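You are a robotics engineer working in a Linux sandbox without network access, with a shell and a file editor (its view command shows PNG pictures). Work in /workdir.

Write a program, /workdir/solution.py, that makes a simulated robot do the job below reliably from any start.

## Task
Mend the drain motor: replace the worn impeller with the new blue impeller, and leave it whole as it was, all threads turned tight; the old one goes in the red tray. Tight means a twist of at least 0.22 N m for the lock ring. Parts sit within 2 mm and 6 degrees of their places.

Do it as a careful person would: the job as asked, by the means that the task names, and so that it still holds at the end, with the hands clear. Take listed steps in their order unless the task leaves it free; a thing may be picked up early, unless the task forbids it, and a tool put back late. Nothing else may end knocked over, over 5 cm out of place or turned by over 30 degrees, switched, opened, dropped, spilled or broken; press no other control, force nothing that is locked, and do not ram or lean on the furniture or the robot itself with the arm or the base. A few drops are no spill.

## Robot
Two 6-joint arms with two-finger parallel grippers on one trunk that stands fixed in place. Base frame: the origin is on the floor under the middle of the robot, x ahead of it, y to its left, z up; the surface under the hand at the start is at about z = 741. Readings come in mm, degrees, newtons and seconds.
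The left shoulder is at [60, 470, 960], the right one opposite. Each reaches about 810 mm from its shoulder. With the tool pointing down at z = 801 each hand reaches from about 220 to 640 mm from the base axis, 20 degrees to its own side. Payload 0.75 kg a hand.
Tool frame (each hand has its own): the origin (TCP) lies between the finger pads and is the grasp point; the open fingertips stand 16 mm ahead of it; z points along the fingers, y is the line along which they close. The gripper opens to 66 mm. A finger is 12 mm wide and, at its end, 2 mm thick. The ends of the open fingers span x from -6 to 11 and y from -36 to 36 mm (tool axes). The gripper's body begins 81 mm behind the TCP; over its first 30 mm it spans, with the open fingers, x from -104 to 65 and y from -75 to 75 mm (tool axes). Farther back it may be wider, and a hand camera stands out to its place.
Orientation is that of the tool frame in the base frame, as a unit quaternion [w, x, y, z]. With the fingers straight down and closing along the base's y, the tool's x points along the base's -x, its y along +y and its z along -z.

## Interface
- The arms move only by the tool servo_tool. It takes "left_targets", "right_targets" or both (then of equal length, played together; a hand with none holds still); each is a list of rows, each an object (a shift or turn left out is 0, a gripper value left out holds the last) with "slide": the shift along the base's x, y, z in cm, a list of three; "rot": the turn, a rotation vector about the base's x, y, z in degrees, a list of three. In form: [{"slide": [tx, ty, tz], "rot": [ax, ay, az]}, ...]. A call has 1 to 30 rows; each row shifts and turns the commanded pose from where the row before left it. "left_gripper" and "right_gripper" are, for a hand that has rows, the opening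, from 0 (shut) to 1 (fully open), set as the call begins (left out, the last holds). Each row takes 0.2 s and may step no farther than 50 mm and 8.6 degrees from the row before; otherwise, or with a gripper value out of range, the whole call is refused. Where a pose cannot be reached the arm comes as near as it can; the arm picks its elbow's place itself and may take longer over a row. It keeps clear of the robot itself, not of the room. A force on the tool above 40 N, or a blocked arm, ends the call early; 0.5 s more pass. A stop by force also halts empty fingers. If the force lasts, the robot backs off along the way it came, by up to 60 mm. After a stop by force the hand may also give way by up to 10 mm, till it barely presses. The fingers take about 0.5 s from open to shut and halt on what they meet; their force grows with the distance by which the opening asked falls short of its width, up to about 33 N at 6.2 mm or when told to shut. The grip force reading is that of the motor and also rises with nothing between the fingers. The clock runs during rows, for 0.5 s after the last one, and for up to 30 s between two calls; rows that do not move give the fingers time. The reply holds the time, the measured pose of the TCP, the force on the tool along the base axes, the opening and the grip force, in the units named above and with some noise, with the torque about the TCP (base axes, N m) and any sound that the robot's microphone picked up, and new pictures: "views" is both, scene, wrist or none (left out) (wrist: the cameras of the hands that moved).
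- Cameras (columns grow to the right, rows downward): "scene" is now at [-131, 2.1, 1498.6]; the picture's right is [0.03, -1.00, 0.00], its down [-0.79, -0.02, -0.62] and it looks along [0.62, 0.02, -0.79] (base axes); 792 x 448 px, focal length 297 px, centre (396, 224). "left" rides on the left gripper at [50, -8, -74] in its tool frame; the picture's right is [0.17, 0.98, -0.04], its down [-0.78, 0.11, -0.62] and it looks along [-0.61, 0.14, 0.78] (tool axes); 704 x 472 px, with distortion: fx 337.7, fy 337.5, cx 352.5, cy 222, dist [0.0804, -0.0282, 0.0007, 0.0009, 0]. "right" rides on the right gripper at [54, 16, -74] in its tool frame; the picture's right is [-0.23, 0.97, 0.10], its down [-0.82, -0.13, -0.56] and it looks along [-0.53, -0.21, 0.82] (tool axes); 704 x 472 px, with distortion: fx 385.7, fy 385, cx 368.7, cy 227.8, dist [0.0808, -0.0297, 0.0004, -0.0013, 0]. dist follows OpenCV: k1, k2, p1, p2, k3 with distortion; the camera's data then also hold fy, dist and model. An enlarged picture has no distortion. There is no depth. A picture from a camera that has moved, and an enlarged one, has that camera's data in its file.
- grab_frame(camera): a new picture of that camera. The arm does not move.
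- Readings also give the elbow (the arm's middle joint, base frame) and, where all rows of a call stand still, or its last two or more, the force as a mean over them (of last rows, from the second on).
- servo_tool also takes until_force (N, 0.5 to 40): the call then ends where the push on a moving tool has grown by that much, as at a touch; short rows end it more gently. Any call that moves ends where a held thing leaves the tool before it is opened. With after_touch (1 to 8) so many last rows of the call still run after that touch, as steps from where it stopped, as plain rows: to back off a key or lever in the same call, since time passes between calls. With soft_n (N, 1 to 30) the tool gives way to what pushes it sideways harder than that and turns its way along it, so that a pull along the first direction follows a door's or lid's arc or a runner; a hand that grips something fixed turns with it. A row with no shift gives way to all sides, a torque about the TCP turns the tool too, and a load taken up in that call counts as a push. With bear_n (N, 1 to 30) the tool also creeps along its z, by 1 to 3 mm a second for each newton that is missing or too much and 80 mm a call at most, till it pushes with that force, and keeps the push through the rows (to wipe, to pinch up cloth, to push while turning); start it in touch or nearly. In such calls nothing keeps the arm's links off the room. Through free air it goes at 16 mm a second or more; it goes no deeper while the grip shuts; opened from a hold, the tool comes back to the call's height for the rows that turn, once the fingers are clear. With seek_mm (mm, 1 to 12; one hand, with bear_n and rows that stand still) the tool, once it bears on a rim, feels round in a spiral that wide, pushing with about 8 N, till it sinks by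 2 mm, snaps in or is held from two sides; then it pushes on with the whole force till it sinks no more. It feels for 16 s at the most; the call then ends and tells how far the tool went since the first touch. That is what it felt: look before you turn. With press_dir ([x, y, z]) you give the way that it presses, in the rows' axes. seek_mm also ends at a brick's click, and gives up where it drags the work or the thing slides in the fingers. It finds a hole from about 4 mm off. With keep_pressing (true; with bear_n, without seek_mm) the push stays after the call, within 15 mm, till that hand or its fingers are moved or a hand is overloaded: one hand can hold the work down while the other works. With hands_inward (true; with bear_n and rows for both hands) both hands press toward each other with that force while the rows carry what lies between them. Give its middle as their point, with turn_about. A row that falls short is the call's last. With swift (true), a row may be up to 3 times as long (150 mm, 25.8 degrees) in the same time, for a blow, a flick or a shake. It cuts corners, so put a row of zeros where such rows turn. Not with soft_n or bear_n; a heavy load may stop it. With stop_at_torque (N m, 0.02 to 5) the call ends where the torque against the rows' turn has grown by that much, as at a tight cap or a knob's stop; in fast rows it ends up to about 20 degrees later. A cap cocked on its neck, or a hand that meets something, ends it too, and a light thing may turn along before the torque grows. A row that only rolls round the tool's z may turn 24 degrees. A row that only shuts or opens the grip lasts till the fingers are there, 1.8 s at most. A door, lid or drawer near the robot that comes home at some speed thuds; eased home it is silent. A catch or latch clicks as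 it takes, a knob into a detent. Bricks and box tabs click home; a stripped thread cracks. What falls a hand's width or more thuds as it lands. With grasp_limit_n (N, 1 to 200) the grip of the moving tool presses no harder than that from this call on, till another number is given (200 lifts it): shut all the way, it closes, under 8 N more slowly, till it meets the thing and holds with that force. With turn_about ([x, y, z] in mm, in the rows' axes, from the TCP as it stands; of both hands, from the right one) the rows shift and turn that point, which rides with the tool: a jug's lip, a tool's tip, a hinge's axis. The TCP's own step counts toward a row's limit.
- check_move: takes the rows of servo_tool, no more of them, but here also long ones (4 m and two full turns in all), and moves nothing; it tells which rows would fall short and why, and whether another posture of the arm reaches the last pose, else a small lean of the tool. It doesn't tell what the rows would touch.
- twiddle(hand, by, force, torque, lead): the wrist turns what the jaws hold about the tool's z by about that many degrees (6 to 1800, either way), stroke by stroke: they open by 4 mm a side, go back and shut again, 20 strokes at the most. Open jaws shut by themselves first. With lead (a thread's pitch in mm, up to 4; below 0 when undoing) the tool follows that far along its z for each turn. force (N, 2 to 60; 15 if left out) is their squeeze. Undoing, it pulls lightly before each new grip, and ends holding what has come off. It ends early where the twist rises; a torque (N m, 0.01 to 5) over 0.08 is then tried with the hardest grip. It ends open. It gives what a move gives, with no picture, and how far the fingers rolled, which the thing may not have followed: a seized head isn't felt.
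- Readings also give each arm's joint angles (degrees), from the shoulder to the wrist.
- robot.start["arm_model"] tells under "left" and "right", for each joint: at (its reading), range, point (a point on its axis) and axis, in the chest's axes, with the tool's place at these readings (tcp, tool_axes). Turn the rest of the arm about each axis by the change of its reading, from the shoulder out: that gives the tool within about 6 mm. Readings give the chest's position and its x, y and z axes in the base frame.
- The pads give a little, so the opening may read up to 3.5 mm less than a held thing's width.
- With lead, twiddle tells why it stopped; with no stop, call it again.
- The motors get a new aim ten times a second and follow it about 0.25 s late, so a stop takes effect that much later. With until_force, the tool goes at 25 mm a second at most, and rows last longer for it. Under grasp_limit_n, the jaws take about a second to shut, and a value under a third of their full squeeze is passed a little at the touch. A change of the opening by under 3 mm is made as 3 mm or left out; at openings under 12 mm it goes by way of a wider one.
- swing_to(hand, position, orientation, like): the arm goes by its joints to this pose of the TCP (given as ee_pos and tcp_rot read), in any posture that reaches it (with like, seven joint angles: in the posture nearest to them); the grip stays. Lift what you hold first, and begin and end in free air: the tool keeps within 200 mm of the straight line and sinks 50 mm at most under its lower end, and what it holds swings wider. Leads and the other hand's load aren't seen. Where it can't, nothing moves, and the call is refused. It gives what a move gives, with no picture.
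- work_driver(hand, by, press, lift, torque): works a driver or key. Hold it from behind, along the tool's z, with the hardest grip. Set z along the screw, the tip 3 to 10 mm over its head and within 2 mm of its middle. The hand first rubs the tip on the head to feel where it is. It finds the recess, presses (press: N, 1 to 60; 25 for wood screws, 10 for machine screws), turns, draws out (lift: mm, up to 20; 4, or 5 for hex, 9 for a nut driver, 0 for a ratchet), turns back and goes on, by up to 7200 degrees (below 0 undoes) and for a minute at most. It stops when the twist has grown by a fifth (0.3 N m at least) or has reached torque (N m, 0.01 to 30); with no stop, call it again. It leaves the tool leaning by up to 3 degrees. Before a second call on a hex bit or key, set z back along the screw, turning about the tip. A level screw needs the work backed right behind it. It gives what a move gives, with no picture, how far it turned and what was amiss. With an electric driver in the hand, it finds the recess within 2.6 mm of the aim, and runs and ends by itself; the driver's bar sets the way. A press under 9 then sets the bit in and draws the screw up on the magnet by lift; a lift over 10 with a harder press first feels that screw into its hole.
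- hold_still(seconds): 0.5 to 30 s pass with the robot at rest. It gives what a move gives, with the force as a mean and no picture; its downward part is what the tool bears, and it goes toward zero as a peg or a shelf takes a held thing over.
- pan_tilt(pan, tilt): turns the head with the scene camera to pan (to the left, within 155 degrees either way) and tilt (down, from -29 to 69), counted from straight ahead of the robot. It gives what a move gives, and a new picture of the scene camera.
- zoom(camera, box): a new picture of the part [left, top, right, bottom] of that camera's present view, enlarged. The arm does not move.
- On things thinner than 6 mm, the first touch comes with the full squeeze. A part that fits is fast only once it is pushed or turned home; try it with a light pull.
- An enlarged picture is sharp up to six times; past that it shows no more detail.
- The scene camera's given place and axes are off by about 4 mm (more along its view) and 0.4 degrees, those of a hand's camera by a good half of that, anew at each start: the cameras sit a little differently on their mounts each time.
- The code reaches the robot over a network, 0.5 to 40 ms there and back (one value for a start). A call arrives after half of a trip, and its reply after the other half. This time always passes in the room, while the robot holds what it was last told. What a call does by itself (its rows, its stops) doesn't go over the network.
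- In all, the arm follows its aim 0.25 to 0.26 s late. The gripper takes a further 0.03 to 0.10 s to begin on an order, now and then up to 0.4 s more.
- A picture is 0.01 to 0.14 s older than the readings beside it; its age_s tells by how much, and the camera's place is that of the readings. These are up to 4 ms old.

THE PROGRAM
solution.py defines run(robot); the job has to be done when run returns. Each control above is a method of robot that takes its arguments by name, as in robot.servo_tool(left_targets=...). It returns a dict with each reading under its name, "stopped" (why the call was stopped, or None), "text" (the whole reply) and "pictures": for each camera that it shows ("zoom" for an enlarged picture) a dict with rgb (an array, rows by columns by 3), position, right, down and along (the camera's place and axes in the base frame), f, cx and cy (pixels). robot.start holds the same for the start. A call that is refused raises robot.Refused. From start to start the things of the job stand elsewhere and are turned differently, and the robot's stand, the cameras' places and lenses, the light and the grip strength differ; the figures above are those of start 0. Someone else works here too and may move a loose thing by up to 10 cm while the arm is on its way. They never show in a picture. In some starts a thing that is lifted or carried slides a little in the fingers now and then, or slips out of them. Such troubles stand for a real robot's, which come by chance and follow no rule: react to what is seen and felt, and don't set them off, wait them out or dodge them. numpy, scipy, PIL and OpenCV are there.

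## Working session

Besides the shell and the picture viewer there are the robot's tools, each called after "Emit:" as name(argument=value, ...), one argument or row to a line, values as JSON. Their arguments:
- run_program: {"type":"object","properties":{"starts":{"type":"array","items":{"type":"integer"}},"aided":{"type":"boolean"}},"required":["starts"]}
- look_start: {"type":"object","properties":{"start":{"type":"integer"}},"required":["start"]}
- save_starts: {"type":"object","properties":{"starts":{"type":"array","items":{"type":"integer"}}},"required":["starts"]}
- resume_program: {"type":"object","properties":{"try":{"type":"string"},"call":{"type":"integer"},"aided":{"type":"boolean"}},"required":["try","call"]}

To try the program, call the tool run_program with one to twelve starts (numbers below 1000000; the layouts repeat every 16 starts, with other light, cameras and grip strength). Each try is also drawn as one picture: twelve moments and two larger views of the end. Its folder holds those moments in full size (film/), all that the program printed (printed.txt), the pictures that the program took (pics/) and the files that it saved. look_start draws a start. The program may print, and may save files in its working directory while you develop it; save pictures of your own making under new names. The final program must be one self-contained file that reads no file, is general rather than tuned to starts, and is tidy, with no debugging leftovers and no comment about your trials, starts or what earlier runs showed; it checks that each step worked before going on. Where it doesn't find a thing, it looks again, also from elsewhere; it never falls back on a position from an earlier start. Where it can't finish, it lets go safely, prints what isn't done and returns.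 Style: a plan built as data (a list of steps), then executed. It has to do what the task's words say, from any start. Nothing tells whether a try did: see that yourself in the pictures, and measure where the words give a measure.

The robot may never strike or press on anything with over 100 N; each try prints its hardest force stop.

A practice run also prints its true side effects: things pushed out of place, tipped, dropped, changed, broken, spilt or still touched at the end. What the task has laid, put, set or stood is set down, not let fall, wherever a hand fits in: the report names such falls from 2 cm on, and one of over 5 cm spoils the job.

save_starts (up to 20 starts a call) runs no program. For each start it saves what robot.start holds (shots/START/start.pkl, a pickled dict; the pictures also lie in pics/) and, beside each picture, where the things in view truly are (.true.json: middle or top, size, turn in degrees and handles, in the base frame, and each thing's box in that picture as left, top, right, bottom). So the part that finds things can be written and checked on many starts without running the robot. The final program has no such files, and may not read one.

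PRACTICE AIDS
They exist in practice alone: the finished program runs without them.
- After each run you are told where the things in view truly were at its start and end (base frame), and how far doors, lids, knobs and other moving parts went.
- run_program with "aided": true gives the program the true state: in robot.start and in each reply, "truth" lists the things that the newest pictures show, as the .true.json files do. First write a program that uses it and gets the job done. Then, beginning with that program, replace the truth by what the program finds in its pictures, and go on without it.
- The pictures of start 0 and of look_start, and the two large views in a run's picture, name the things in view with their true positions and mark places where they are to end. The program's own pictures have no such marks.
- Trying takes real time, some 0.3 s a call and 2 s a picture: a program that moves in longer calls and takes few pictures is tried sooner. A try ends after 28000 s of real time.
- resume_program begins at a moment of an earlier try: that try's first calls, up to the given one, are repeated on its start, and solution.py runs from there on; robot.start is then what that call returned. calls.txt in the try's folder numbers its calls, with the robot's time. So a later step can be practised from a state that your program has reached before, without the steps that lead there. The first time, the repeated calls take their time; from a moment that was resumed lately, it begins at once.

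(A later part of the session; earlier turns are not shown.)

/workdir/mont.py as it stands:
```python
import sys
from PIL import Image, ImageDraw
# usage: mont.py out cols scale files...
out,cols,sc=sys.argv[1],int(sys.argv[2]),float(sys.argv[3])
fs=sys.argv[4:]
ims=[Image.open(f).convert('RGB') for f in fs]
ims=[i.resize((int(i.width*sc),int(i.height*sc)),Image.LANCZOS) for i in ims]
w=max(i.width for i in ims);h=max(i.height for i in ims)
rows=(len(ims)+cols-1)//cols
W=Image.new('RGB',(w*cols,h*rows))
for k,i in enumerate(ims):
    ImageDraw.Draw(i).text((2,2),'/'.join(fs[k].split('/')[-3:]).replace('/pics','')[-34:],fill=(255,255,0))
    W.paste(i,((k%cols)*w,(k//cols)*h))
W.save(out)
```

```bash
mkdir -p /workdir/dev && cd /workdir && cat > dev/kin.py <<'EOF'
import numpy as np
from scipy.spatial.transform import Rotation as Rot

def quat_matrix(q): return Rot.from_quat([q[1],q[2],q[3],q[0]]).as_matrix()
def rotm(v):
    """Rotation matrix of a rotation vector in degrees."""
    return Rot.from_rotvec(np.radians(v)).as_matrix()
def rotv(R): return np.degrees(Rot.from_matrix(R).as_rotvec())
J6=[0,1,3,4,5,6]
class Chain:
    def __init__(s,m,chest):
        s.at=np.array(m['at'])[J6]; s.lim=np.array(m['range'])[J6]
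        s.pt=np.array(m['point'])[J6]+chest; s.ax=np.array(m['axis'])[J6]; s.ax/=np.linalg.norm(s.ax,axis=1)[:,None]
        s.tcp=np.array(m['tcp'])+chest; s.R=Rot.from_matrix(np.array(m['tool_axes']).T).as_matrix()
    def fk(s,q,jac=False):
        R=np.eye(3);t=np.zeros(3);A=[];P=[]
        turns=rotm(s.ax*(q-s.at)[:,None])
        for a,p,r in zip(s.ax,s.pt,turns):
            A.append(R@a);P.append(R@p+t)
            t=t+R@(p-r@p);R=R@r
        p=R@s.tcp+t
        if jac:
            A=np.array(A);P=np.array(P)
            return p,R@s.R,np.vstack([np.radians(np.cross(A,p-P)).T,A.T]),P
        return p,R@s.R
    def ik(s,p,R,q):
        q=np.array(q,float)
        for i in range(40):
            p1,R1,J,_=s.fk(q,True)
            e=np.r_[p-p1,rotv(R@R1.T)]
            if np.abs(e).max()<1e-3: break
            d=np.linalg.solve(J.T@J+1e-4*np.eye(6),J.T@e)
            q=np.clip(q+d*min(1,15/np.abs(d).max()),s.lim[:,0],s.lim[:,1])
        return q
EOF
cat > dev/a1.py <<'EOF'
import pickle,sys; sys.path.insert(0,'dev')
from kin import *
np.set_printoptions(precision=2,suppress=True,linewidth=200)
s=pickle.load(open('shots/0/start.pkl','rb')); L=pickle.load(open('runs/003_start0/log.pkl','rb'))
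ch=Chain(s['arm_model']['left'],np.array(s['chest position']))
print(ch.R, quat_matrix(s['left_tcp_rot']))
cmd=np.array([390,101,889.]);Rc=ch.R
steps=[[0,0,0]]*3
for ax in range(3):
    for sg,n in ((1,6),(-1,8),(1,2)):
        v=[0,0,0];v[ax]=sg; steps+=[v]*n
E=[];TT=[]
for r,d in zip(L,steps):
    cmd=cmd+d
    q=np.array(r['left_joint angles'])[J6]
    p,R,J,P=ch.fk(q,True)
    qm=ch.ik(np.array(r['left_ee_pos']),R,q)
    qc=ch.ik(cmd,Rc,q)
    tau=np.degrees(J[:3]).T@np.array(r['left_force'])/1000+J[3:].T@np.array(r['left_wrist_torque'])
    E.append(qc-qm);TT.append(tau)
    if len(E)%3==0: print(d,p-r['left_ee_pos'],qc-qm,tau)
E=np.array(E);TT=np.array(TT)
for j in range(6): print(j,np.polyfit(E[:,j],TT[:,j],1),np.corrcoef(E[:,j],TT[:,j])[0,1])
print([k for k in L[0].keys()])
EOF
python3 dev/a1.py
```

```text
[[-1.    0.   -0.02]
 [ 0.    1.    0.01]
 [ 0.02  0.01 -1.  ]] [[-1.    0.   -0.02]
 [ 0.    1.    0.01]
 [ 0.02  0.01 -1.  ]]
[0, 0, 0] [-0.15 -0.13  0.04] [ 0.11  1.06 -1.73  0.09  0.51  0.23] [ 0.14  0.75  2.31 -0.04  1.54 -0.12]
[1, 0, 0] [-0.35 -0.03  0.02] [-0.13  0.82 -1.66  0.08  0.78 -0.01] [-0.29  0.7   2.25 -0.1   1.41 -0.  ]
[1, 0, 0] [-0.32 -0.35  0.22] [-0.27  0.87 -1.59  0.08  0.75 -0.24] [0.32 0.63 2.23 0.2  1.45 0.09]
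[-1, 0, 0] [-0.75 -0.07  0.1 ] [ 0.    0.37 -0.69  0.08  0.55  0.02] [ 0.07 -0.55 -0.85  0.02 -0.35 -0.02]
[-1, 0, 0] [-0.69 -0.2   0.33] [ 0.26 -0.02 -0.55  0.09  0.51  0.28] [-0.23 -1.11 -2.08 -0.1  -1.1  -0.02]
[1, 0, 0] [-0.18  0.28  0.06] [ 0.27 -0.14 -0.59  0.09  0.46  0.29] [-0.28 -0.84 -2.01 -0.17 -1.17 -0.09]
[0, 1, 0] [0.24 0.05 0.36] [ 0.01 -0.23 -0.58  0.08  0.65  0.03] [-0.63 -0.25 -1.76 -0.25 -1.25  0.01]
[0, 1, 0] [ 0.26 -0.05  0.15] [-0.22 -0.64 -0.63  0.08  0.61 -0.2 ] [ 0.12 -0.4  -2.45  0.07 -1.71  0.04]
[0, -1, 0] [-0.37 -0.25  0.5 ] [-0.07 -0.37 -1.12  0.08  0.83 -0.05] [-0.16  1.18 -0.16 -0.03 -0.69  0.04]
[0, -1, 0] [-0.28 -0.42  0.6 ] [ 0.17  0.1  -1.86  0.09  1.    0.19] [-0.23  1.23  1.55 -0.13  0.65 -0.03]
[0, -1, 0] [0.07 0.08 0.3 ] [ 0.23  0.54 -1.67  0.09  0.87  0.25] [-0.34  1.03  2.08 -0.2   1.14 -0.09]
[0, 0, 1] [0.07 0.08 0.3 ] [ 0.08  0.18 -1.24  0.09  0.8   0.1 ] [ 0.1   0.25  0.55  0.04  0.27 -0.02]
[0, 0, 1] [0.03 0.21 0.65] [ 0.07 -0.05 -1.5   0.09  0.89  0.09] [0.1  1.44 1.72 0.03 0.66 0.  ]
[0, 0, -1] [-0.03 -0.17  0.37] [ 0.1  -0.05 -1.66  0.09  0.84  0.13] [ 0.31  1.33  1.64  0.08  0.72 -0.05]
[0, 0, -1] [0.03 0.04 0.41] [ 0.08  0.11 -1.34  0.09  0.87  0.1 ] [ 0.25 -0.3  -0.72  0.09 -0.39 -0.03]
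[0, 0, -1] [-0.07  0.16  0.19] [ 0.08  0.28 -1.    0.09  0.65  0.1 ] [ 0.13  0.02 -0.3   0.04 -0.2  -0.06]
[0, 0, 1] [-0.03  0.1   0.18] [ 0.08  0.23 -1.11  0.09  0.91  0.1 ] [-0.42  0.04 -0.06 -0.19 -0.05 -0.01]
0 [-0.6  -0.02] -0.37327988002849327
1 [0.19 0.29] 0.1284661031819339
2 [-3.06 -3.43] -0.9170606862709548
3 [-15.85   1.31] -0.5459528103468004
4 [ 2.3  -1.54] 0.37011278952414517
5 [-0.26 -0.  ] -0.808658492759173
['stopped', 'text', 'time_s', 'left_ee_pos', 'left_tcp_rot', 'left_force', 'left_wrist_torque', 'left_gripper_width', 'left_gripper_force', 'left_joint angles', 'left_elbow', 'right_ee_pos', 'right_tcp_rot', 'right_force', 'right_wrist_torque', 'right_gripper_width', 'right_gripper_force', 'right_joint angles', 'right_elbow', "left joints allow a turn about the tool's z of", 'chest position', 'chest axes', 'head pan, tilt', 'truth', 'pictures']
```

```bash
cd /workdir && cat > dev/vis.py <<'EOF'
import numpy as np, cv2, json
from scipy.ndimage import map_coordinates
from kin import *
class View:
    def __init__(s,pic):
        s.rgb=np.asarray(pic['rgb']); s.pos=np.array(pic['position'],float)
        s.R=Rot.from_matrix(np.array([pic['right'],pic['down'],pic['along']]).T).as_matrix()
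        s.f=np.array([pic['f'],pic.get('fy',pic['f'])]); s.c=np.array([pic['cx'],pic['cy']],float)
        s.dist=np.array(pic.get('dist',np.zeros(5)),float)
        s.img=cv2.GaussianBlur(s.rgb.astype(np.float32),(0,0),0.8)
    def project(s,P):
        X=(np.asarray(P,float)-s.pos)@s.R
        x,y=X[...,0]/X[...,2],X[...,1]/X[...,2]
        k1,k2,p1,p2,k3=s.dist; r=np.minimum(x*x+y*y,2.0); g=1+r*(k1+r*(k2+r*k3))
        return np.stack([x*g+2*p1*x*y+p2*(r+2*x*x),y*g+p1*(r+2*y*y)+2*p2*x*y],-1)*s.f+s.c
    def ray(s,uv):
        K=np.array([[s.f[0],0,s.c[0]],[0,s.f[1],s.c[1]],[0,0,1]])
        n=cv2.undistortPoints(np.array(uv,float).reshape(-1,1,2),K,s.dist).reshape(-1,2)
        d=np.c_[n,np.ones(len(n))]@s.R.T
        return (d/np.linalg.norm(d,axis=1)[:,None]).reshape(np.shape(uv)[:-1]+(3,))
    def on_level(s,uv,z):
        d=s.ray(uv); return s.pos+d*((z-s.pos[2])/d[...,2])[...,None]
def load(path):
    d=json.load(open(path+'.json')); d['rgb']=cv2.imread(path+'.png')[:,:,::-1].copy(); return View(d)
def crop(path,box,sc,out,grid=10):
    im=cv2.imread(path)[box[1]:box[3],box[0]:box[2]]
    im=(255*(im/255.)**0.7).astype(np.uint8)
    im=cv2.resize(im,None,fx=sc,fy=sc,interpolation=cv2.INTER_CUBIC)
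    cv2.imwrite(out,im)
EOF
R=runs/003_start0/pics; ls $R | grep png | tr '\n' ' '; python3 mont.py pics/m.png 3 0.7 $R/05[2-9]_left.png $R/060_left.png
```

```text
000_left.png 000_right.png 000_scene.png 001_left.png 010_left.png 019_left.png 021_left.png 028_left.png 037_left.png 040_left.png 047_left.png 056_left.png 058_left.png 059_left.png 060_left.png 062_left.png 063_left.png 064_left.png 065_left.png 067_left.png 068_left.png 069_left.png 
```

View /workdir/pics/m.png

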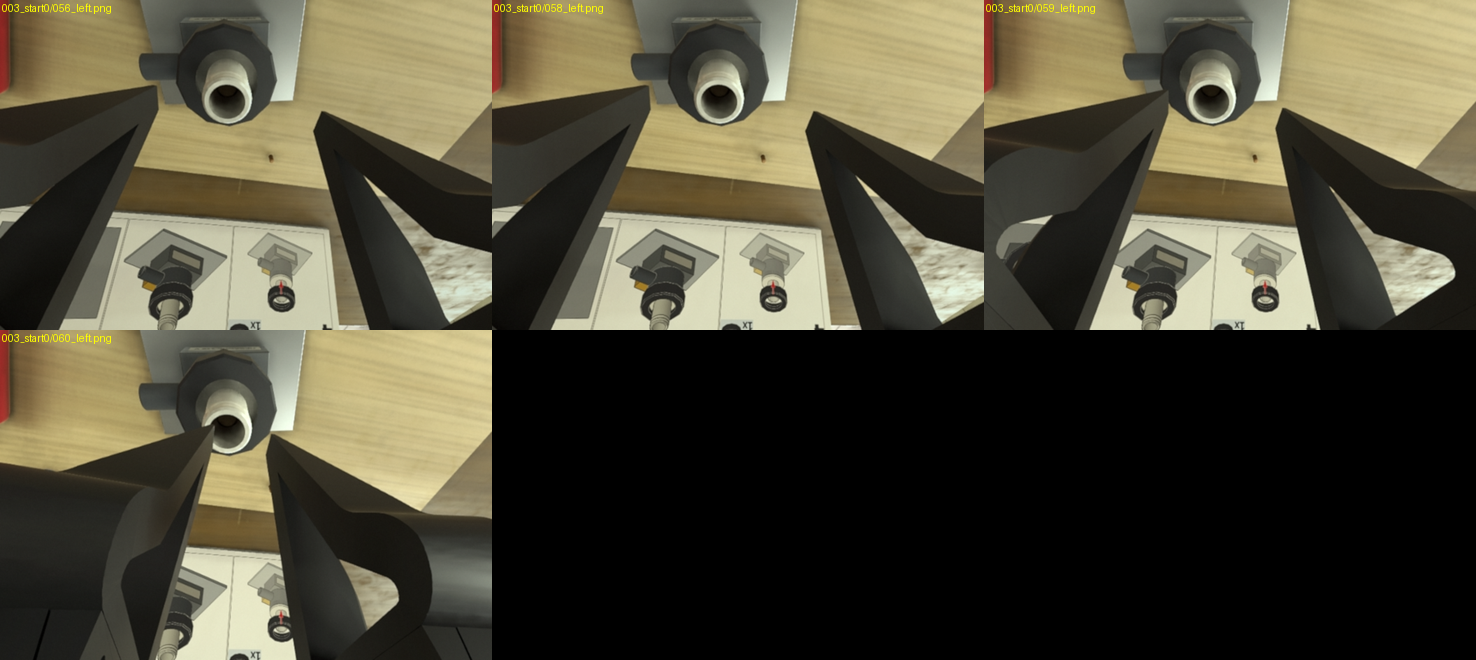

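```bash
cd /workdir && cat > dev/fit.py <<'EOF'
from vis import *
def circle(r,h,n=48):
    a=np.arange(n)*2*np.pi/n
    return np.c_[r*np.cos(a),r*np.sin(a),np.full(n,h)],np.c_[-np.sin(a),np.cos(a),np.zeros(n)]
def outline(V,n):
    V=np.array(V,float);W=np.roll(V,-1,0);t=(np.arange(n)+1)/(n+1)
    P=(V[:,None]+(W-V)[:,None]*t[None,:,None]).reshape(-1,3)
    T=np.repeat((W-V)/np.linalg.norm(W-V,axis=1)[:,None],n,0)
    return P,T
def gon(r,h,ph,n=4):
    a=np.radians(ph+30*np.arange(12)); return outline(np.c_[r*np.cos(a),r*np.sin(a),np.full(12,h)],n)
def hidden(P,eye,cyls):
    out=np.zeros(len(P),bool); d=eye-P
    for r,h0,h1 in cyls:
        t0=np.maximum((h0-P[:,2])/d[:,2],0);t1=(h1-P[:,2])/d[:,2]
        t=np.clip(-(P[:,:2]*d[:,:2]).sum(1)/(d[:,:2]**2).sum(1),t0,np.maximum(t0,t1))
        out|=(t1>0.002)&(np.linalg.norm(P[:,:2]+t[:,None]*d[:,:2],axis=1)<r)
    return out
def search(v,P,T,pol,rng):
    uv=v.project(P); t=v.project(P+0.1*T)-uv; t/=np.linalg.norm(t,axis=1)[:,None]+1e-12
    n=np.c_[-t[:,1],t[:,0]]
    o=np.arange(-rng-1,rng+1.01,0.5)
    S=uv[:,None]+o[None,:,None]*n[:,None]
    I=cv2.remap(v.img,S[...,0].astype(np.float32),S[...,1].astype(np.float32),cv2.INTER_LINEAR,borderMode=cv2.BORDER_REPLICATE)
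    G=I[:,2:]-I[:,:-2]; g=np.linalg.norm(G,axis=2)/1.73
    g=np.where(G.sum(2)*pol[:,None]<0,0,g); o=o[1:-1]
    k=np.clip((g*np.exp(-0.5*(o/(rng*0.8))**2)).argmax(1),1,len(o)-2); i=np.arange(len(k))
    a,b,c=g[i,k-1],g[i,k],g[i,k+1]
    off=o[k]+0.5*np.clip(0.5*(a-c)/np.minimum(a-2*b+c,-1e-6),-1,1)
    h,w=v.img.shape[:2]
    ok=(b>2.5)&(b>=a)&(b>=c)&(uv[:,0]>2)&(uv[:,1]>2)&(uv[:,0]<w-3)&(uv[:,1]<h-3)
    return uv+off[:,None]*n,n,ok
def fit(views,model,x,sig,rngs=(10,6,4,3,2,2),x0=None):
    x=np.array(x,float); x0=x.copy() if x0 is None else x0; sig=np.array(sig,float)
    for rng in rngs:
        M=[]
        for k,v in enumerate(views):
            P,T,pol,vis=model(x,k); e,n,ok=search(v,P,T,pol,rng); M.append((e,n,ok&vis))
        def res(x): return np.concatenate([((v.project(model(x,k)[0])-e)*n).sum(1)[ok] for k,(v,(e,n,ok)) in enumerate(zip(views,M))])
        r0=res(x); J=np.array([(res(x+d*1e-3)-r0)*1e3 for d in np.diag(sig)]).T
        d=np.zeros(len(x))
        for it in range(6):
            r=r0+J@d; w=1/(1+(r/(0.2*rng))**2)**(1 if it<2 else 2)/0.5**2
            H=J.T@(J*w[:,None])+np.eye(len(x))
            d=np.linalg.solve(H,-J.T@(w*r0)-(x-x0)/sig)
        x=x+d*sig
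    r=r0+J@d
    return x,r,M,np.sqrt(np.diag(np.linalg.inv(H)))*sig
def draw(v,P,vis,M=None,box=None,sc=3):
    uv=v.project(P)[vis]
    if box is None:
        h,w=v.rgb.shape[:2]
        lo=np.clip(uv.min(0)-15,0,[w-30,h-30]).astype(int);hi=np.clip(uv.max(0)+15,lo+20,[w,h]).astype(int); box=[*lo,*hi]
    im=cv2.resize(v.rgb[box[1]:box[3],box[0]:box[2],::-1],None,fx=sc,fy=sc,interpolation=cv2.INTER_CUBIC)
    for p in uv: cv2.circle(im,tuple(int(a) for a in ((p-box[:2]+0.5)*sc)),1,(0,0,255),-1)
    if M is not None:
        for p in M[0][M[2]]: cv2.circle(im,tuple(int(a) for a in ((p-box[:2]+0.5)*sc)),1,(0,255,0),-1)
    return im
def sheet(ims,cols,out='pics/m.png'):
    w=max(i.shape[1] for i in ims);h=max(i.shape[0] for i in ims)
    W=np.zeros((h*((len(ims)+cols-1)//cols),w*cols,3),np.uint8)
    for k,i in enumerate(ims): W[k//cols*h:k//cols*h+i.shape[0],k%cols*w:k%cols*w+i.shape[1]]=i
    cv2.imwrite(out,W)
EOF
cat > dev/a2.py <<'EOF'
import sys,pickle; sys.path.insert(0,'dev')
from fit import *
np.set_printoptions(precision=2,suppress=True,linewidth=200)
L=[r for r in pickle.load(open('runs/003_start0/log.pkl','rb')) if r['pictures']]
s=0.963
def body(D):
    parts=[(circle(D[0],106),1),(circle(D[1],106),-1),(circle(D[2],79),-1),(gon(D[3],D[4],D[5]),1),(outline([[60,45,D[6]],[-60,45,D[6]],[-60,-45,D[6]],[60,-45,D[6]]],20),0)]
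    return np.vstack([p[0][0] for p in parts]),np.vstack([p[0][1] for p in parts]),np.concatenate([np.full(len(p[0][0]),p[1]) for p in parts])
def mk(v,x,D):
    P,T,pol=body(D); R=rotm(x[3:6])@rotm([0,0,-80]); c=np.array([390,101,751.2+79*s])+x[:3]
    P=P-[0,0,79]
    eye=(v.pos-c)@R/s
    vis=~hidden(P,eye,[(12,0,27),(27.5,-17,-2)])
    return c+s*P@R.T,T@R.T,pol,vis
D=[9,12,18,29.5,78,0,3]
V=[View(L[i]['pictures']['left']) for i in (0,14,15,17)]+[load('runs/002_start0/pics/003_zoom')]
if __name__=='__main__':
    sheet([draw(v,mk(v,np.zeros(6),D)[0],mk(v,np.zeros(6),D)[3],sc=2,box=[190,0,470,210] if v.f[0]<1000 else [130,150,410,400]) for v in V],3)
EOF
python3 dev/a2.py
```

```text
(no output)
```

View /workdir/pics/m.png

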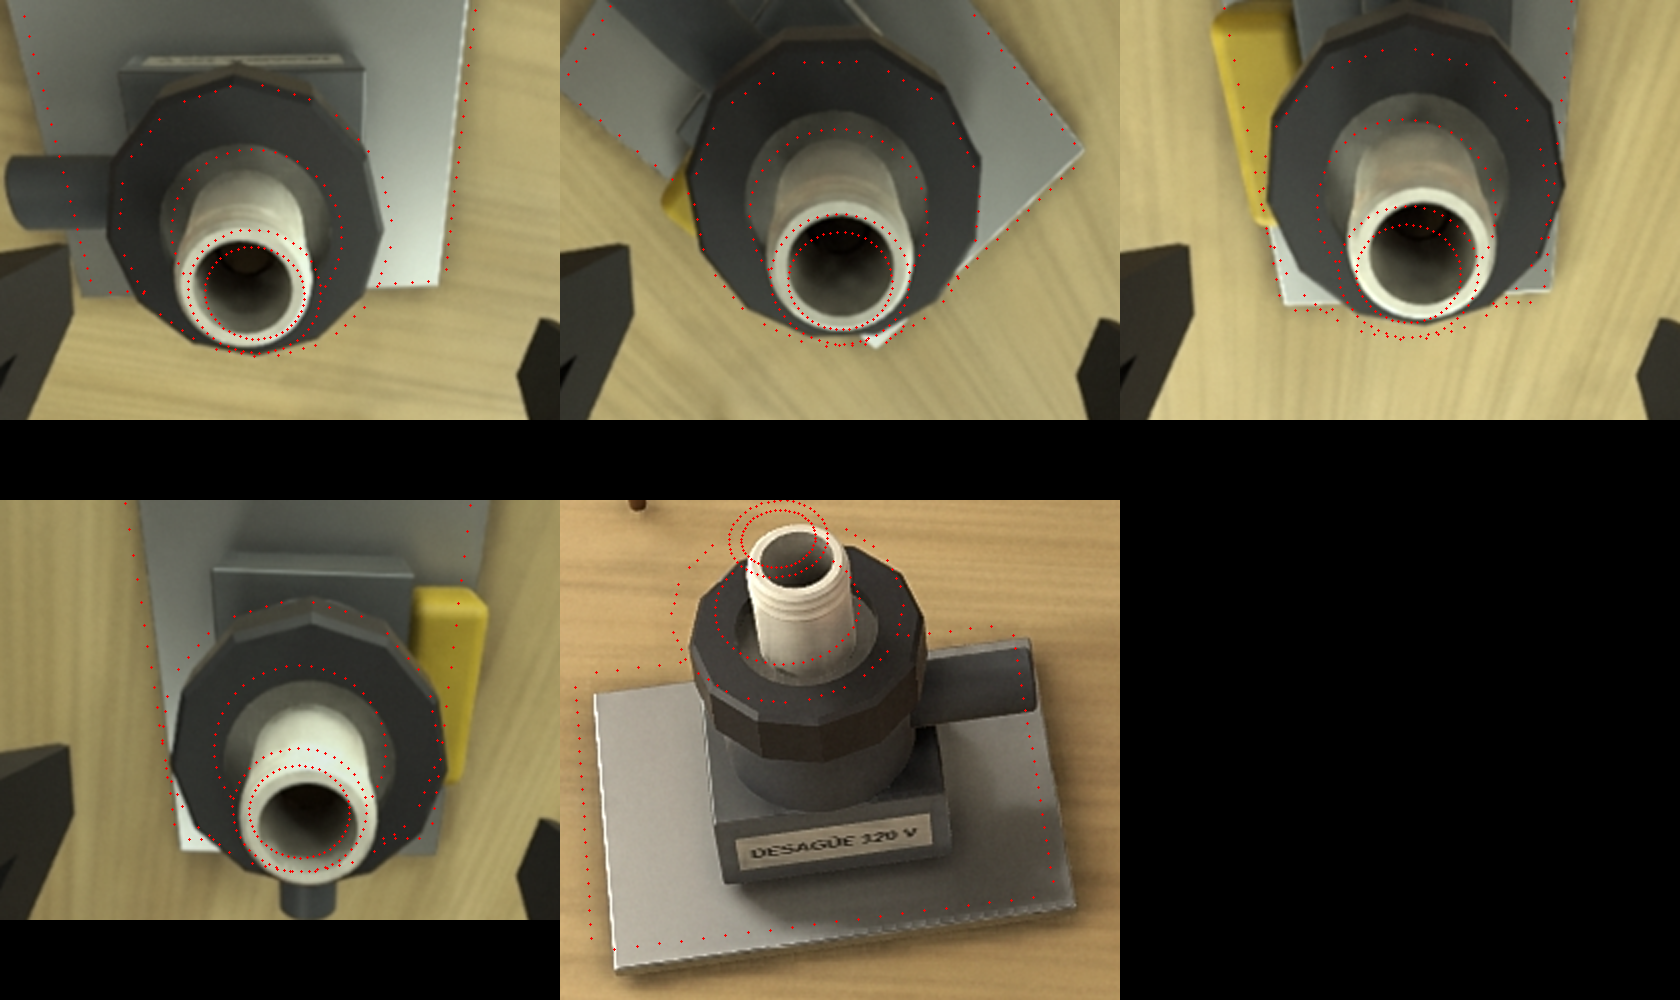

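```bash
cd /workdir && cat > dev/a3.py <<'EOF'
import sys,pickle; sys.path.insert(0,'dev')
from fit import *
np.set_printoptions(precision=2,suppress=True,linewidth=200)
L=[r for r in pickle.load(open('runs/003_start0/log.pkl','rb')) if r['pictures']]
s=0.963
def body(D,eye):
    G,GT=gon(D[3],D[4],D[5]); near=((eye-G)[:,0]*GT[:,1]-(eye-G)[:,1]*GT[:,0])>0
    G2=G.copy(); G2[:,2]=D[7]
    parts=[(circle(D[0],106),1,1),(circle(D[1],106),-1,1),(circle(D[2],79),-1,1),((G,GT),1,~near),((G2,GT),1,near),(outline([[60,45,D[6]],[-60,45,D[6]],[-60,-45,D[6]],[60,-45,D[6]]],20),0,1)]
    return np.vstack([p[0][0] for p in parts]),np.vstack([p[0][1] for p in parts]),np.concatenate([np.full(len(p[0][0]),p[1]) for p in parts]),np.concatenate([np.full(len(p[0][0]),p[2]) for p in parts])>0
def mk(v,x,D):
    R=rotm(x[3:6])@rotm([0,0,-80]); c=np.array([390,101,751.2+79*s])+x[:3]
    eye=(v.pos-c)@R/s
    P,T,pol,vis=body(D,eye)
    P=P-[0,0,79]
    vis&=~hidden(P,eye,[(13,0,27),(27.5,-17,-2)])
    return c+s*P@R.T,T@R.T,pol,vis
D=np.array([10,13,18,29.5,78,0,3,63])
V=[View(r['pictures']['left']) for r in L]+[load('runs/002_start0/pics/003_zoom')]
X=[]
for v in V:
    best=None
    for dx in (-4,0,4):
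      for dy in (-4,0,4):
        x,r,M,sd=fit([v],lambda x,k:mk(v,x,D),[dx,dy,0,0,0,0],[5,5,5,3,3,3],(8,6,4,3,2,2))
        sc=(abs(r)<0.7).sum()
        if best is None or sc>best[0]: best=(sc,x)
    X.append(best[1])
ids=[0,14,15,16,17,len(V)-1]
x,r,M,sd=fit([V[i] for i in ids],lambda x,k:mk(V[ids[k]],x[8+6*k:14+6*k],x[:8]),np.r_[D,np.ravel([X[i] for i in ids])],[1]*8+[5,5,5,3,3,3]*len(ids),(3,3,2,2))
D=x[:8];print(D,sd[:8])
ims=[]
for i,v in enumerate(V):
    x,r,M,sd=fit([v],lambda x,k:mk(v,x,D),X[i],[5,5,5,3,3,3],(3,3,2,2))
    print(i,x,(abs(r)<0.7).sum(),len(r),sd, L[min(i,len(L)-1)]['left_ee_pos'])
    if i in ids: P,_,_,vis=mk(v,x,D); ims.append(draw(v,P,vis,M[0],sc=1.5))
sheet(ims,3)
EOF
python3 dev/a3.py
```

```text
[ 9.65 12.37 17.52 29.18 78.15  0.11  3.65 62.74] [0.05 0.05 0.06 0.08 0.19 0.36 0.33 0.65]
0 [-1.39 -2.31  1.22  0.12 -2.07 -0.72] 104 108 [0.07 0.04 0.15 0.06 0.11 0.17] [386.8, 106.4, 889.8]
1 [-1.36 -1.22  3.08  0.26 -1.96 -0.69] 87 96 [0.08 0.04 0.16 0.06 0.12 0.18] [391.6, 102.8, 888.7]
2 [-1.55 -1.5   2.94 -0.1  -2.31  0.41] 94 107 [0.07 0.04 0.15 0.06 0.12 0.22] [389.9, 103.9, 884.9]
3 [-1.39 -1.59  2.68 -0.06 -2.    0.62] 89 106 [0.07 0.04 0.15 0.06 0.11 0.21] [389.8, 103.9, 884.9]
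4 [-1.22 -1.54  2.16  0.42 -1.08 -0.52] 64 79 [0.11 0.04 0.19 0.06 0.13 0.19] [387.5, 107.3, 880.3]
5 [-1.04 -1.66  2.02  0.5  -1.   -0.55] 76 89 [0.1  0.04 0.19 0.06 0.09 0.15] [388.5, 104.1, 885.4]
6 [-1.61 -1.18  2.83  0.23 -1.99 -0.79] 98 109 [0.07 0.04 0.15 0.05 0.12 0.16] [388.5, 104.1, 885.4]
7 [-1.47 -1.35  2.62 -0.16 -2.02  0.52] 103 116 [0.08 0.04 0.15 0.06 0.11 0.19] [387.2, 105.9, 885.4]
8 [-1.59 -1.43  2.44 -0.16 -2.    0.59] 92 102 [0.07 0.04 0.15 0.06 0.1  0.17] [389.3, 103.3, 885.5]
9 [-1.79 -1.54  2.93  0.19 -1.95 -0.7 ] 99 107 [0.07 0.04 0.14 0.05 0.11 0.16] [389.3, 103.3, 885.5]
10 [-1.7  -1.53  2.73  0.2  -1.84 -0.64] 85 93 [0.08 0.04 0.16 0.06 0.14 0.19] [389.3, 103.3, 885.5]
11 [-1.81 -1.55  2.87  0.19 -1.97 -0.67] 87 95 [0.08 0.04 0.16 0.05 0.13 0.18] [389.4, 103.3, 885.5]
12 [-1.69 -1.65  3.56 -0.5   1.84  0.25] 59 72 [0.1  0.05 0.19 0.06 0.19 0.24] [389.4, 103.3, 885.5]
13 [-1.86 -1.6   3.    0.19 -1.95 -0.64] 94 99 [0.08 0.04 0.14 0.05 0.12 0.18] [389.4, 103.3, 885.5]
14 [-2.15 -3.46  2.67  0.82 -1.23  0.36] 100 108 [0.05 0.06 0.15 0.06 0.06 0.13] [389.6, 103.1, 885.4]
15 [-1.16 -5.42  2.54  0.81 -0.51  0.47] 83 90 [0.04 0.08 0.16 0.07 0.09 0.2 ] [389.4, 103.3, 885.4]
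16 [-0.24 -0.13  3.09 -0.84 -1.73 -0.95] 89 102 [0.07 0.06 0.16 0.05 0.06 0.11] [388.9, 104.5, 885.5]
17 [ 2.02 -1.22  2.32 -1.93 -1.37 -1.31] 98 107 [0.05 0.1  0.18 0.15 0.06 0.17] [388.9, 104.4, 885.5]
18 [-1.31 -1.41  2.61 -0.17 -2.22  1.71] 105 111 [0.07 0.04 0.15 0.05 0.12 0.17] [388.1, 104.4, 885.3]
19 [-0.21 -4.91 -2.63 -0.34  3.45  0.8 ] 72 81 [0.48 0.14 0.65 0.08 0.1  0.11] [388.1, 104.4, 885.3]
```

View /workdir/pics/m.png

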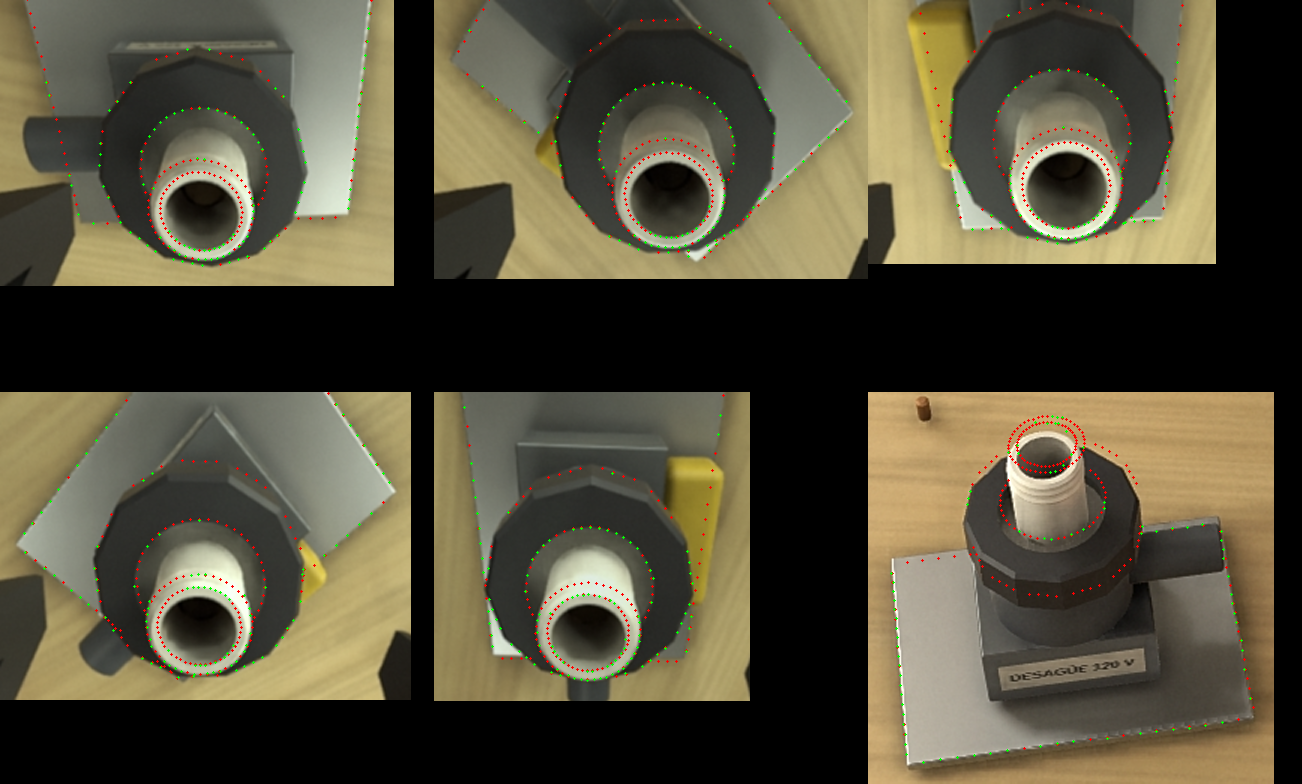

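```bash
cd /workdir && cat > dev/a4.py <<'EOF'
import sys,pickle; sys.path.insert(0,'dev')
from fit import *
np.set_printoptions(precision=2,suppress=True,linewidth=200)
def toolview(r,side):
    v=View(r['pictures'][side]); R=quat_matrix(r[side+'_tcp_rot']); p=np.array(r[side+'_ee_pos'])
    v.pos=(v.pos-p)@R; v.R=R.T@v.R; return v
if __name__=='__main__':
  ims=[]
  xs=np.arange(-25,25,0.125); zs=np.arange(-40,25,0.125)
  X,Z=np.meshgrid(xs,zs)
  acc={1:[], -1:[]}
  for s in range(16):
    r=pickle.load(open(f'shots/{s}/start.pkl','rb'))
    for side in ('left','right'):
        v=toolview(r,side)
        if side=='left' or s<4: print(s,side,v.pos,v.R[:,2],v.f,v.rgb.shape,v.project([0,0,16]),v.project([0,0,100]))
        for sg in (1,-1):
            uv=v.project(np.stack([X,np.full_like(X,33*sg),Z],-1)).astype(np.float32)
            acc[sg].append(cv2.remap(v.rgb,uv[...,0],uv[...,1],cv2.INTER_LINEAR))
  for sg in (1,-1):
    for im in (acc[sg][0],np.median(acc[sg],0)):
        im=(255*(im/255.)**0.6).astype(np.uint8)[:,:,::-1].copy()
        for x in range(-20,25,5):
            for z in range(-40,25,5): cv2.circle(im,(int((x+25)*8),int((z+40)*8)),2 if x==0 or z==0 else 1,(0,0,255),-1)
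        ims.append(im)
  sheet(ims,4)
EOF
python3 dev/a4.py
```

```text
0 left [ 50.01  -7.55 -74.32] [-0.61  0.14  0.78] [337.7 337.5] (472, 704, 3) [337.09 168.24] [336.44  83.23]
0 right [ 54.53  14.76 -73.54] [-0.53 -0.21  0.82] [385.7 385. ] (472, 704, 3) [396.12 215.2 ] [404.47 115.94]
1 left [ 52.75 -13.15 -69.32] [-0.63  0.09  0.77] [353.2 354.1] (472, 704, 3) [366.32 193.05] [358.52  95.  ]
1 right [ 51.99  18.09 -72.71] [-0.53 -0.21  0.82] [342.4 342.5] (472, 704, 3) [362.67 222.43] [362.57 133.6 ]
2 left [ 47.33 -12.33 -69.78] [-0.52  0.15  0.84] [333.  331.7] (472, 704, 3) [325.71 218.9 ] [321.91 136.64]
2 right [ 54.38  19.39 -74.3 ] [-0.54 -0.19  0.82] [376.3 376. ] (472, 704, 3) [343.21 218.29] [353.83 121.32]
3 left [ 47.37 -17.5  -73.93] [-0.59  0.2   0.78] [305.1 305.4] (472, 704, 3) [342.6  187.68] [335.13 110.43]
3 right [ 50.22  12.93 -72.97] [-0.54 -0.21  0.81] [320.9 320.6] (472, 704, 3) [348.78 211.21] [341.29 130.48]
4 left [ 45.11 -15.42 -71.9 ] [-0.64  0.16  0.75] [363.9 364.4] (472, 704, 3) [370.68 156.4 ] [362.85  60.43]
5 left [ 45.98 -16.97 -71.82] [-0.53  0.08  0.85] [336.6 337.4] (472, 704, 3) [376.38 215.14] [373.51 133.42]
6 left [ 45.13 -13.8  -68.84] [-0.55  0.17  0.81] [305.5 304.9] (472, 704, 3) [352.82 205.42] [352.12 128.46]
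7 left [ 45.24  -8.33 -69.43] [-0.54  0.14  0.83] [373.8 374.7] (472, 704, 3) [325.26 210.05] [330.22 118.45]
8 left [ 48.45 -17.18 -70.72] [-0.55  0.21  0.8 ] [333.9 334.4] (472, 704, 3) [354.35 207.53] [340.11 121.43]
9 left [ 50.5  -16.05 -74.57] [-0.56  0.11  0.82] [370.5 369.1] (472, 704, 3) [356.43 198.23] [352.22 107.39]
10 left [ 57.    -9.63 -74.27] [-0.59  0.22  0.78] [299.9 300. ] (472, 704, 3) [315.93 199.18] [328.75 118.52]
11 left [ 48.1  -17.6  -75.03] [-0.53  0.09  0.85] [330.1 329.8] (472, 704, 3) [390.72 226.3 ] [390.18 147.97]
12 left [ 52.4   -7.67 -69.56] [-0.51  0.16  0.84] [315.  314.8] (472, 704, 3) [334.17 234.53] [343.58 153.37]
13 left [ 50.33 -12.48 -69.71] [-0.55  0.1   0.83] [407.  407.7] (472, 704, 3) [359.38 205.68] [370.91 101.37]
14 left [ 48.44 -12.52 -69.4 ] [-0.58  0.1   0.81] [320.6 321.1] (472, 704, 3) [370.56 215.17] [373.53 131.94]
15 left [ 50.    -7.99 -72.46] [-0.62  0.16  0.77] [386.8 386.1] (472, 704, 3) [334.64 170.38] [352.22  70.29]
```

View /workdir/pics/m.png

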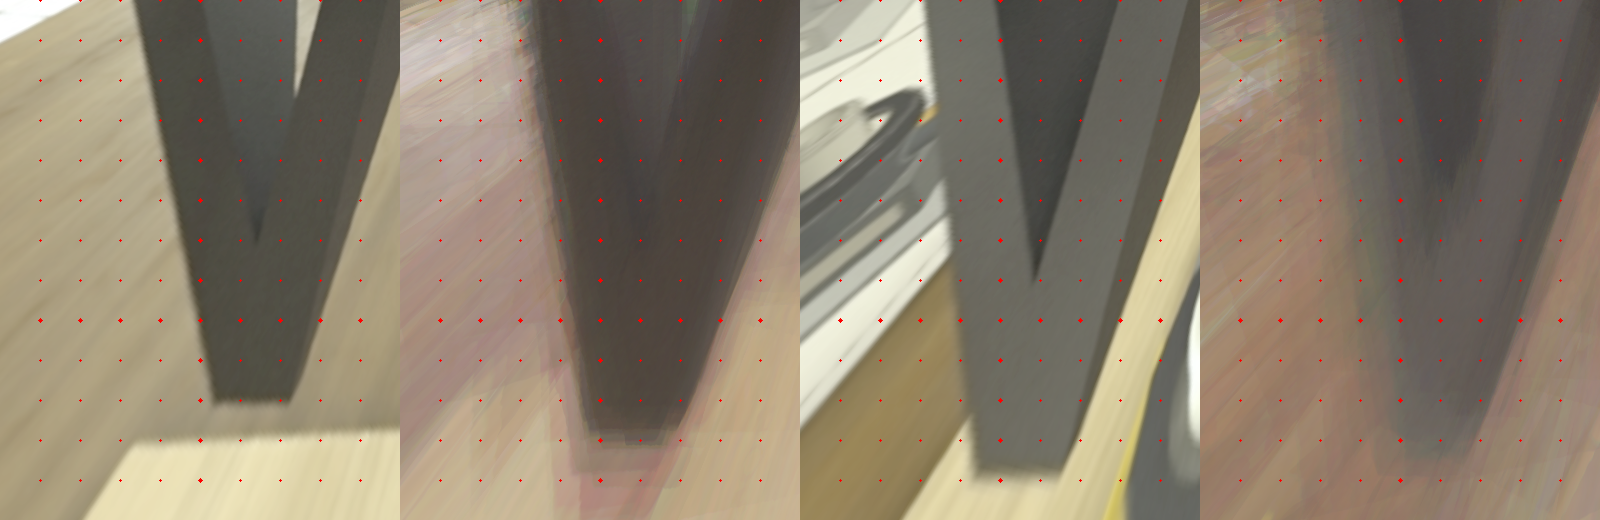

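```bash
cd /workdir && cat > dev/a5.py <<'EOF'
import sys,pickle; sys.path.insert(0,'dev')
from a4 import *
def line(a,b,n):
    a=np.array(a,float);b=np.array(b,float)
    return a+(b-a)*np.linspace(0,1,n)[:,None],np.tile((b-a)/np.linalg.norm(b-a),(n,1))
def fingers(D,w):
    h=w/2
    E=[line([D[0],h+D[1],-20],[D[2],h+D[3],13],14),line([0.5,h+D[3],D[4]],[7,h+D[3],D[5]],10),line([D[6],h+D[7],13],[D[8],h+D[9],-12],14)]
    P=np.vstack([e[0] for e in E]);T=np.vstack([e[1] for e in E])
    return np.vstack([P,P*[1,-1,1]]),np.vstack([T,T*[1,-1,1]]),np.r_[np.ones(len(P)),-np.ones(len(P))]
D=np.array([-6.5,0,-1.8,0,15.5,15.5,10,2,18,10.])
def coarse(v,w):
    P,T,pol=fingers(D,w)
    uv=v.project(P); t=v.project(P+.1*T)-uv; t/=np.linalg.norm(t,axis=1)[:,None]; n=np.c_[-t[:,1],t[:,0]]*pol[:,None]
    g=np.arange(-6,6.1,0.75); G=np.stack(np.meshgrid(g,g,g),-1).reshape(-1,3)
    U=v.project(P[None]+G[:,None]); L=np.log(v.img.mean(2)+10)
    f=lambda U: cv2.remap(L,U[...,0].astype(np.float32),U[...,1].astype(np.float32),cv2.INTER_LINEAR)
    sc=np.clip(f(U+2.5*n)-f(U-2.5*n),-.5,.5).mean(1)
    return G[sc.argmax()],sc.max()
V=[]
for s in range(16):
    r=pickle.load(open(f'shots/{s}/start.pkl','rb'))
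    for side in ('left','right'): V.append(toolview(r,side))
def mk(x,D,w=66):
    P,T,pol=fingers(D,w); return P+x[:3],T,pol,np.ones(len(P),bool)
X=[coarse(v,66) for v in V]; print([round(x[1],2) for x in X])
X=[x[0] for x in X]
x,r,M,sd=fit(V,lambda x,k:mk(x[10+3*k:13+3*k],x[:10]),np.r_[D,np.ravel(X)],[3]*10+[1.5]*96,(6,4,3,2,2))
D=x[:10];X=x[10:].reshape(-1,3);print(D,sd[:10],(abs(r)<.5).mean(),len(r)); print(X.T,X.std(0))
L=[r for r in pickle.load(open('runs/003_start0/log.pkl','rb')) if r['pictures']]
for r in L[8:]:
    v=toolview(r,'left');w=r['left_gripper_width']
    x,res,M,sd=fit([v],lambda x,k:mk(x,D,w),coarse(v,w)[0],[2]*3,(4,3,2,2)); print(w,x,v.pos-x,(abs(res)<.5).sum(),len(res))
EOF
python3 dev/a5.py
```

```text
[np.float32(0.06), np.float32(0.05), np.float32(0.06), np.float32(0.05), np.float32(0.07), np.float32(0.03), np.float32(0.05), np.float32(0.03), np.float32(0.06), np.float32(0.05), np.float32(0.07), np.float32(0.07), np.float32(0.05), np.float32(0.07), np.float32(0.06), np.float32(0.03), np.float32(0.04), np.float32(0.05), np.float32(0.04), np.float32(0.05), np.float32(0.06), np.float32(0.04), np.float32(0.03), np.float32(0.03), np.float32(0.09), np.float32(0.06), np.float32(0.04), np.float32(0.05), np.float32(0.11), np.float32(0.05), np.float32(0.09), np.float32(0.02)]
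[-7.76  0.48  1.17 -0.7  14.47 13.47  9.64  4.81 17.95  8.55] [0.93 0.44 0.88 0.41 1.14 1.11 0.35 0.88 0.36 0.89] 0.7929515418502202 227
[[ 5.86  5.18  4.34  1.5  -2.1   1.21 -0.35 -0.98  4.49 -2.86  6.17 -5.32  5.    2.52  6.06  2.66 -5.46 -1.67  6.4  -6.14 -7.26  5.8   4.59 -6.07  1.03  1.55  0.34 -1.47  3.7  -4.7   2.22  3.98]
 [ 5.88  3.83 -4.97  4.25  6.09  2.12  4.55  5.57 -5.25 -6.01 -4.34 -5.74  6.2   3.5   5.33 -5.81  4.6   5.7   5.63  1.77  0.25  4.25 -6.67 -4.86  3.92 -4.49 -4.87  5.26  6.21  3.92  5.82  4.24]
 [ 5.25  5.94  5.95  6.16  2.61  3.22 -0.58 -1.47  5.25 -2.15  5.46 -4.31  3.2   3.31  5.28  2.8   5.88 -0.82 -1.72  3.02  0.08 -5.86 -2.38 -6.07 -3.19 -4.48 -0.17  0.76 -4.24 -5.97 -1.58  4.02]] [4.14 4.73 3.97]
66.0 [ 6.01 -5.27  5.25] [ 44.38  -2.24 -79.18] 1 1
66.0 [ 5.25 -5.14  5.05] [ 45.14  -2.37 -78.98] 4 5
46.0 [2.14 0.24 5.42] [ 48.25  -7.74 -79.35] 13 14
22.9 [5.94 2.54 4.1 ] [ 44.55 -10.05 -78.03] 7 9
0.0 [-0.43  2.94  5.75] [ 50.92 -10.45 -79.68] 10 16
65.8 [ 5.14 -6.07  5.94] [ 45.35  -1.44 -79.87] 2 3
65.8 [ 5.75 -5.72  6.05] [ 44.44  -1.81 -80.14] 1 1
65.8 [ 3.58 -4.31  1.18] [ 46.78  -3.22 -75.29] 10 12
65.8 [ 1.37 -6.31  2.55] [ 48.9   -1.38 -76.75] 2 2
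65.8 [ 3.93 -6.    3.43] [ 46.31  -1.45 -77.45] 6 7
65.8 [ 6.14 -6.44  3.29] [ 43.89  -1.16 -77.67] 6 7
```

```bash
cd /workdir && sed -i 's/np.r_\[np.ones(len(P)),-np.ones(len(P))\]/np.r_[-np.ones(len(P)),np.ones(len(P))]/; s/print(\[round(x\[1\],2) for x in X\])/print(np.array([x[1] for x in X]))/' dev/a5.py && python3 dev/a5.py
```

```text
[0.38 0.33 0.36 0.3  0.39 0.31 0.39 0.38 0.35 0.37 0.31 0.34 0.35 0.37 0.32 0.36 0.39 0.41 0.37 0.38 0.4  0.34 0.37 0.42 0.41 0.4  0.34 0.38 0.4  0.28 0.36 0.33]
[-9.97  1.84  1.81 -1.37 13.13 13.17 11.37  0.47 16.45 11.22] [0.45 0.19 0.4  0.16 0.37 0.37 0.3  0.32 0.3  0.32] 0.9369272237196765 1855
[[ 0.18  4.05  0.54 -1.26 -2.29 -1.5  -4.28  1.35 -0.76  2.3   2.43 -1.67 -1.96  0.05  1.75  0.4   0.94 -1.08  2.03 -0.41 -1.74 -0.76  0.27 -1.73 -3.74 -3.07 -3.48 -0.53 -1.    1.08 -1.63 -0.97]
 [ 1.14 -1.27 -1.26  1.11 -1.   -1.53  2.   -0.49 -0.79  0.99 -0.01  1.43  1.46 -1.22 -2.46 -1.99  1.97 -2.05  1.89 -3.38  0.57  2.89 -0.4  -0.01  1.04  0.69  0.33 -0.78  3.06 -1.6   2.27  0.12]
 [-2.65 -1.13 -3.87  0.39  1.27  0.55  1.51 -5.1  -1.07 -1.63  0.18  1.16  3.19  0.35 -0.82  0.07  0.79 -1.38 -0.99  1.97 -3.3   1.39 -4.6   0.44 -1.14 -0.83 -0.12 -0.61 -1.1   1.19  0.68 -0.9 ]] [1.89 1.6  1.85]
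66.0 [ 0.38  1.22 -2.95] [ 50.01  -8.73 -70.98] 46 54
66.0 [ 0.39  1.21 -2.95] [ 50.    -8.72 -70.99] 41 48
46.0 [ 1.32  1.07 -4.51] [ 49.07  -8.58 -69.42] 42 52
22.9 [  3.8    0.41 -10.19] [ 46.69  -7.92 -63.74] 31 40
0.0 [-0.79  4.31 -2.84] [ 51.28 -11.82 -71.09] 22 24
65.8 [ 0.54  1.19 -3.16] [ 49.95  -8.7  -70.77] 43 52
65.8 [ 0.48  1.19 -2.67] [ 49.7   -8.72 -71.42] 44 60
65.8 [ 0.53  1.25 -3.28] [ 49.83  -8.78 -70.83] 41 46
65.8 [ 0.44  1.19 -2.84] [ 49.83  -8.88 -71.36] 40 53
65.8 [ 0.39  1.26 -2.49] [ 49.85  -8.71 -71.53] 40 42
65.8 [ 0.14  1.05 -3.58] [ 49.9   -8.64 -70.8 ] 43 48
```

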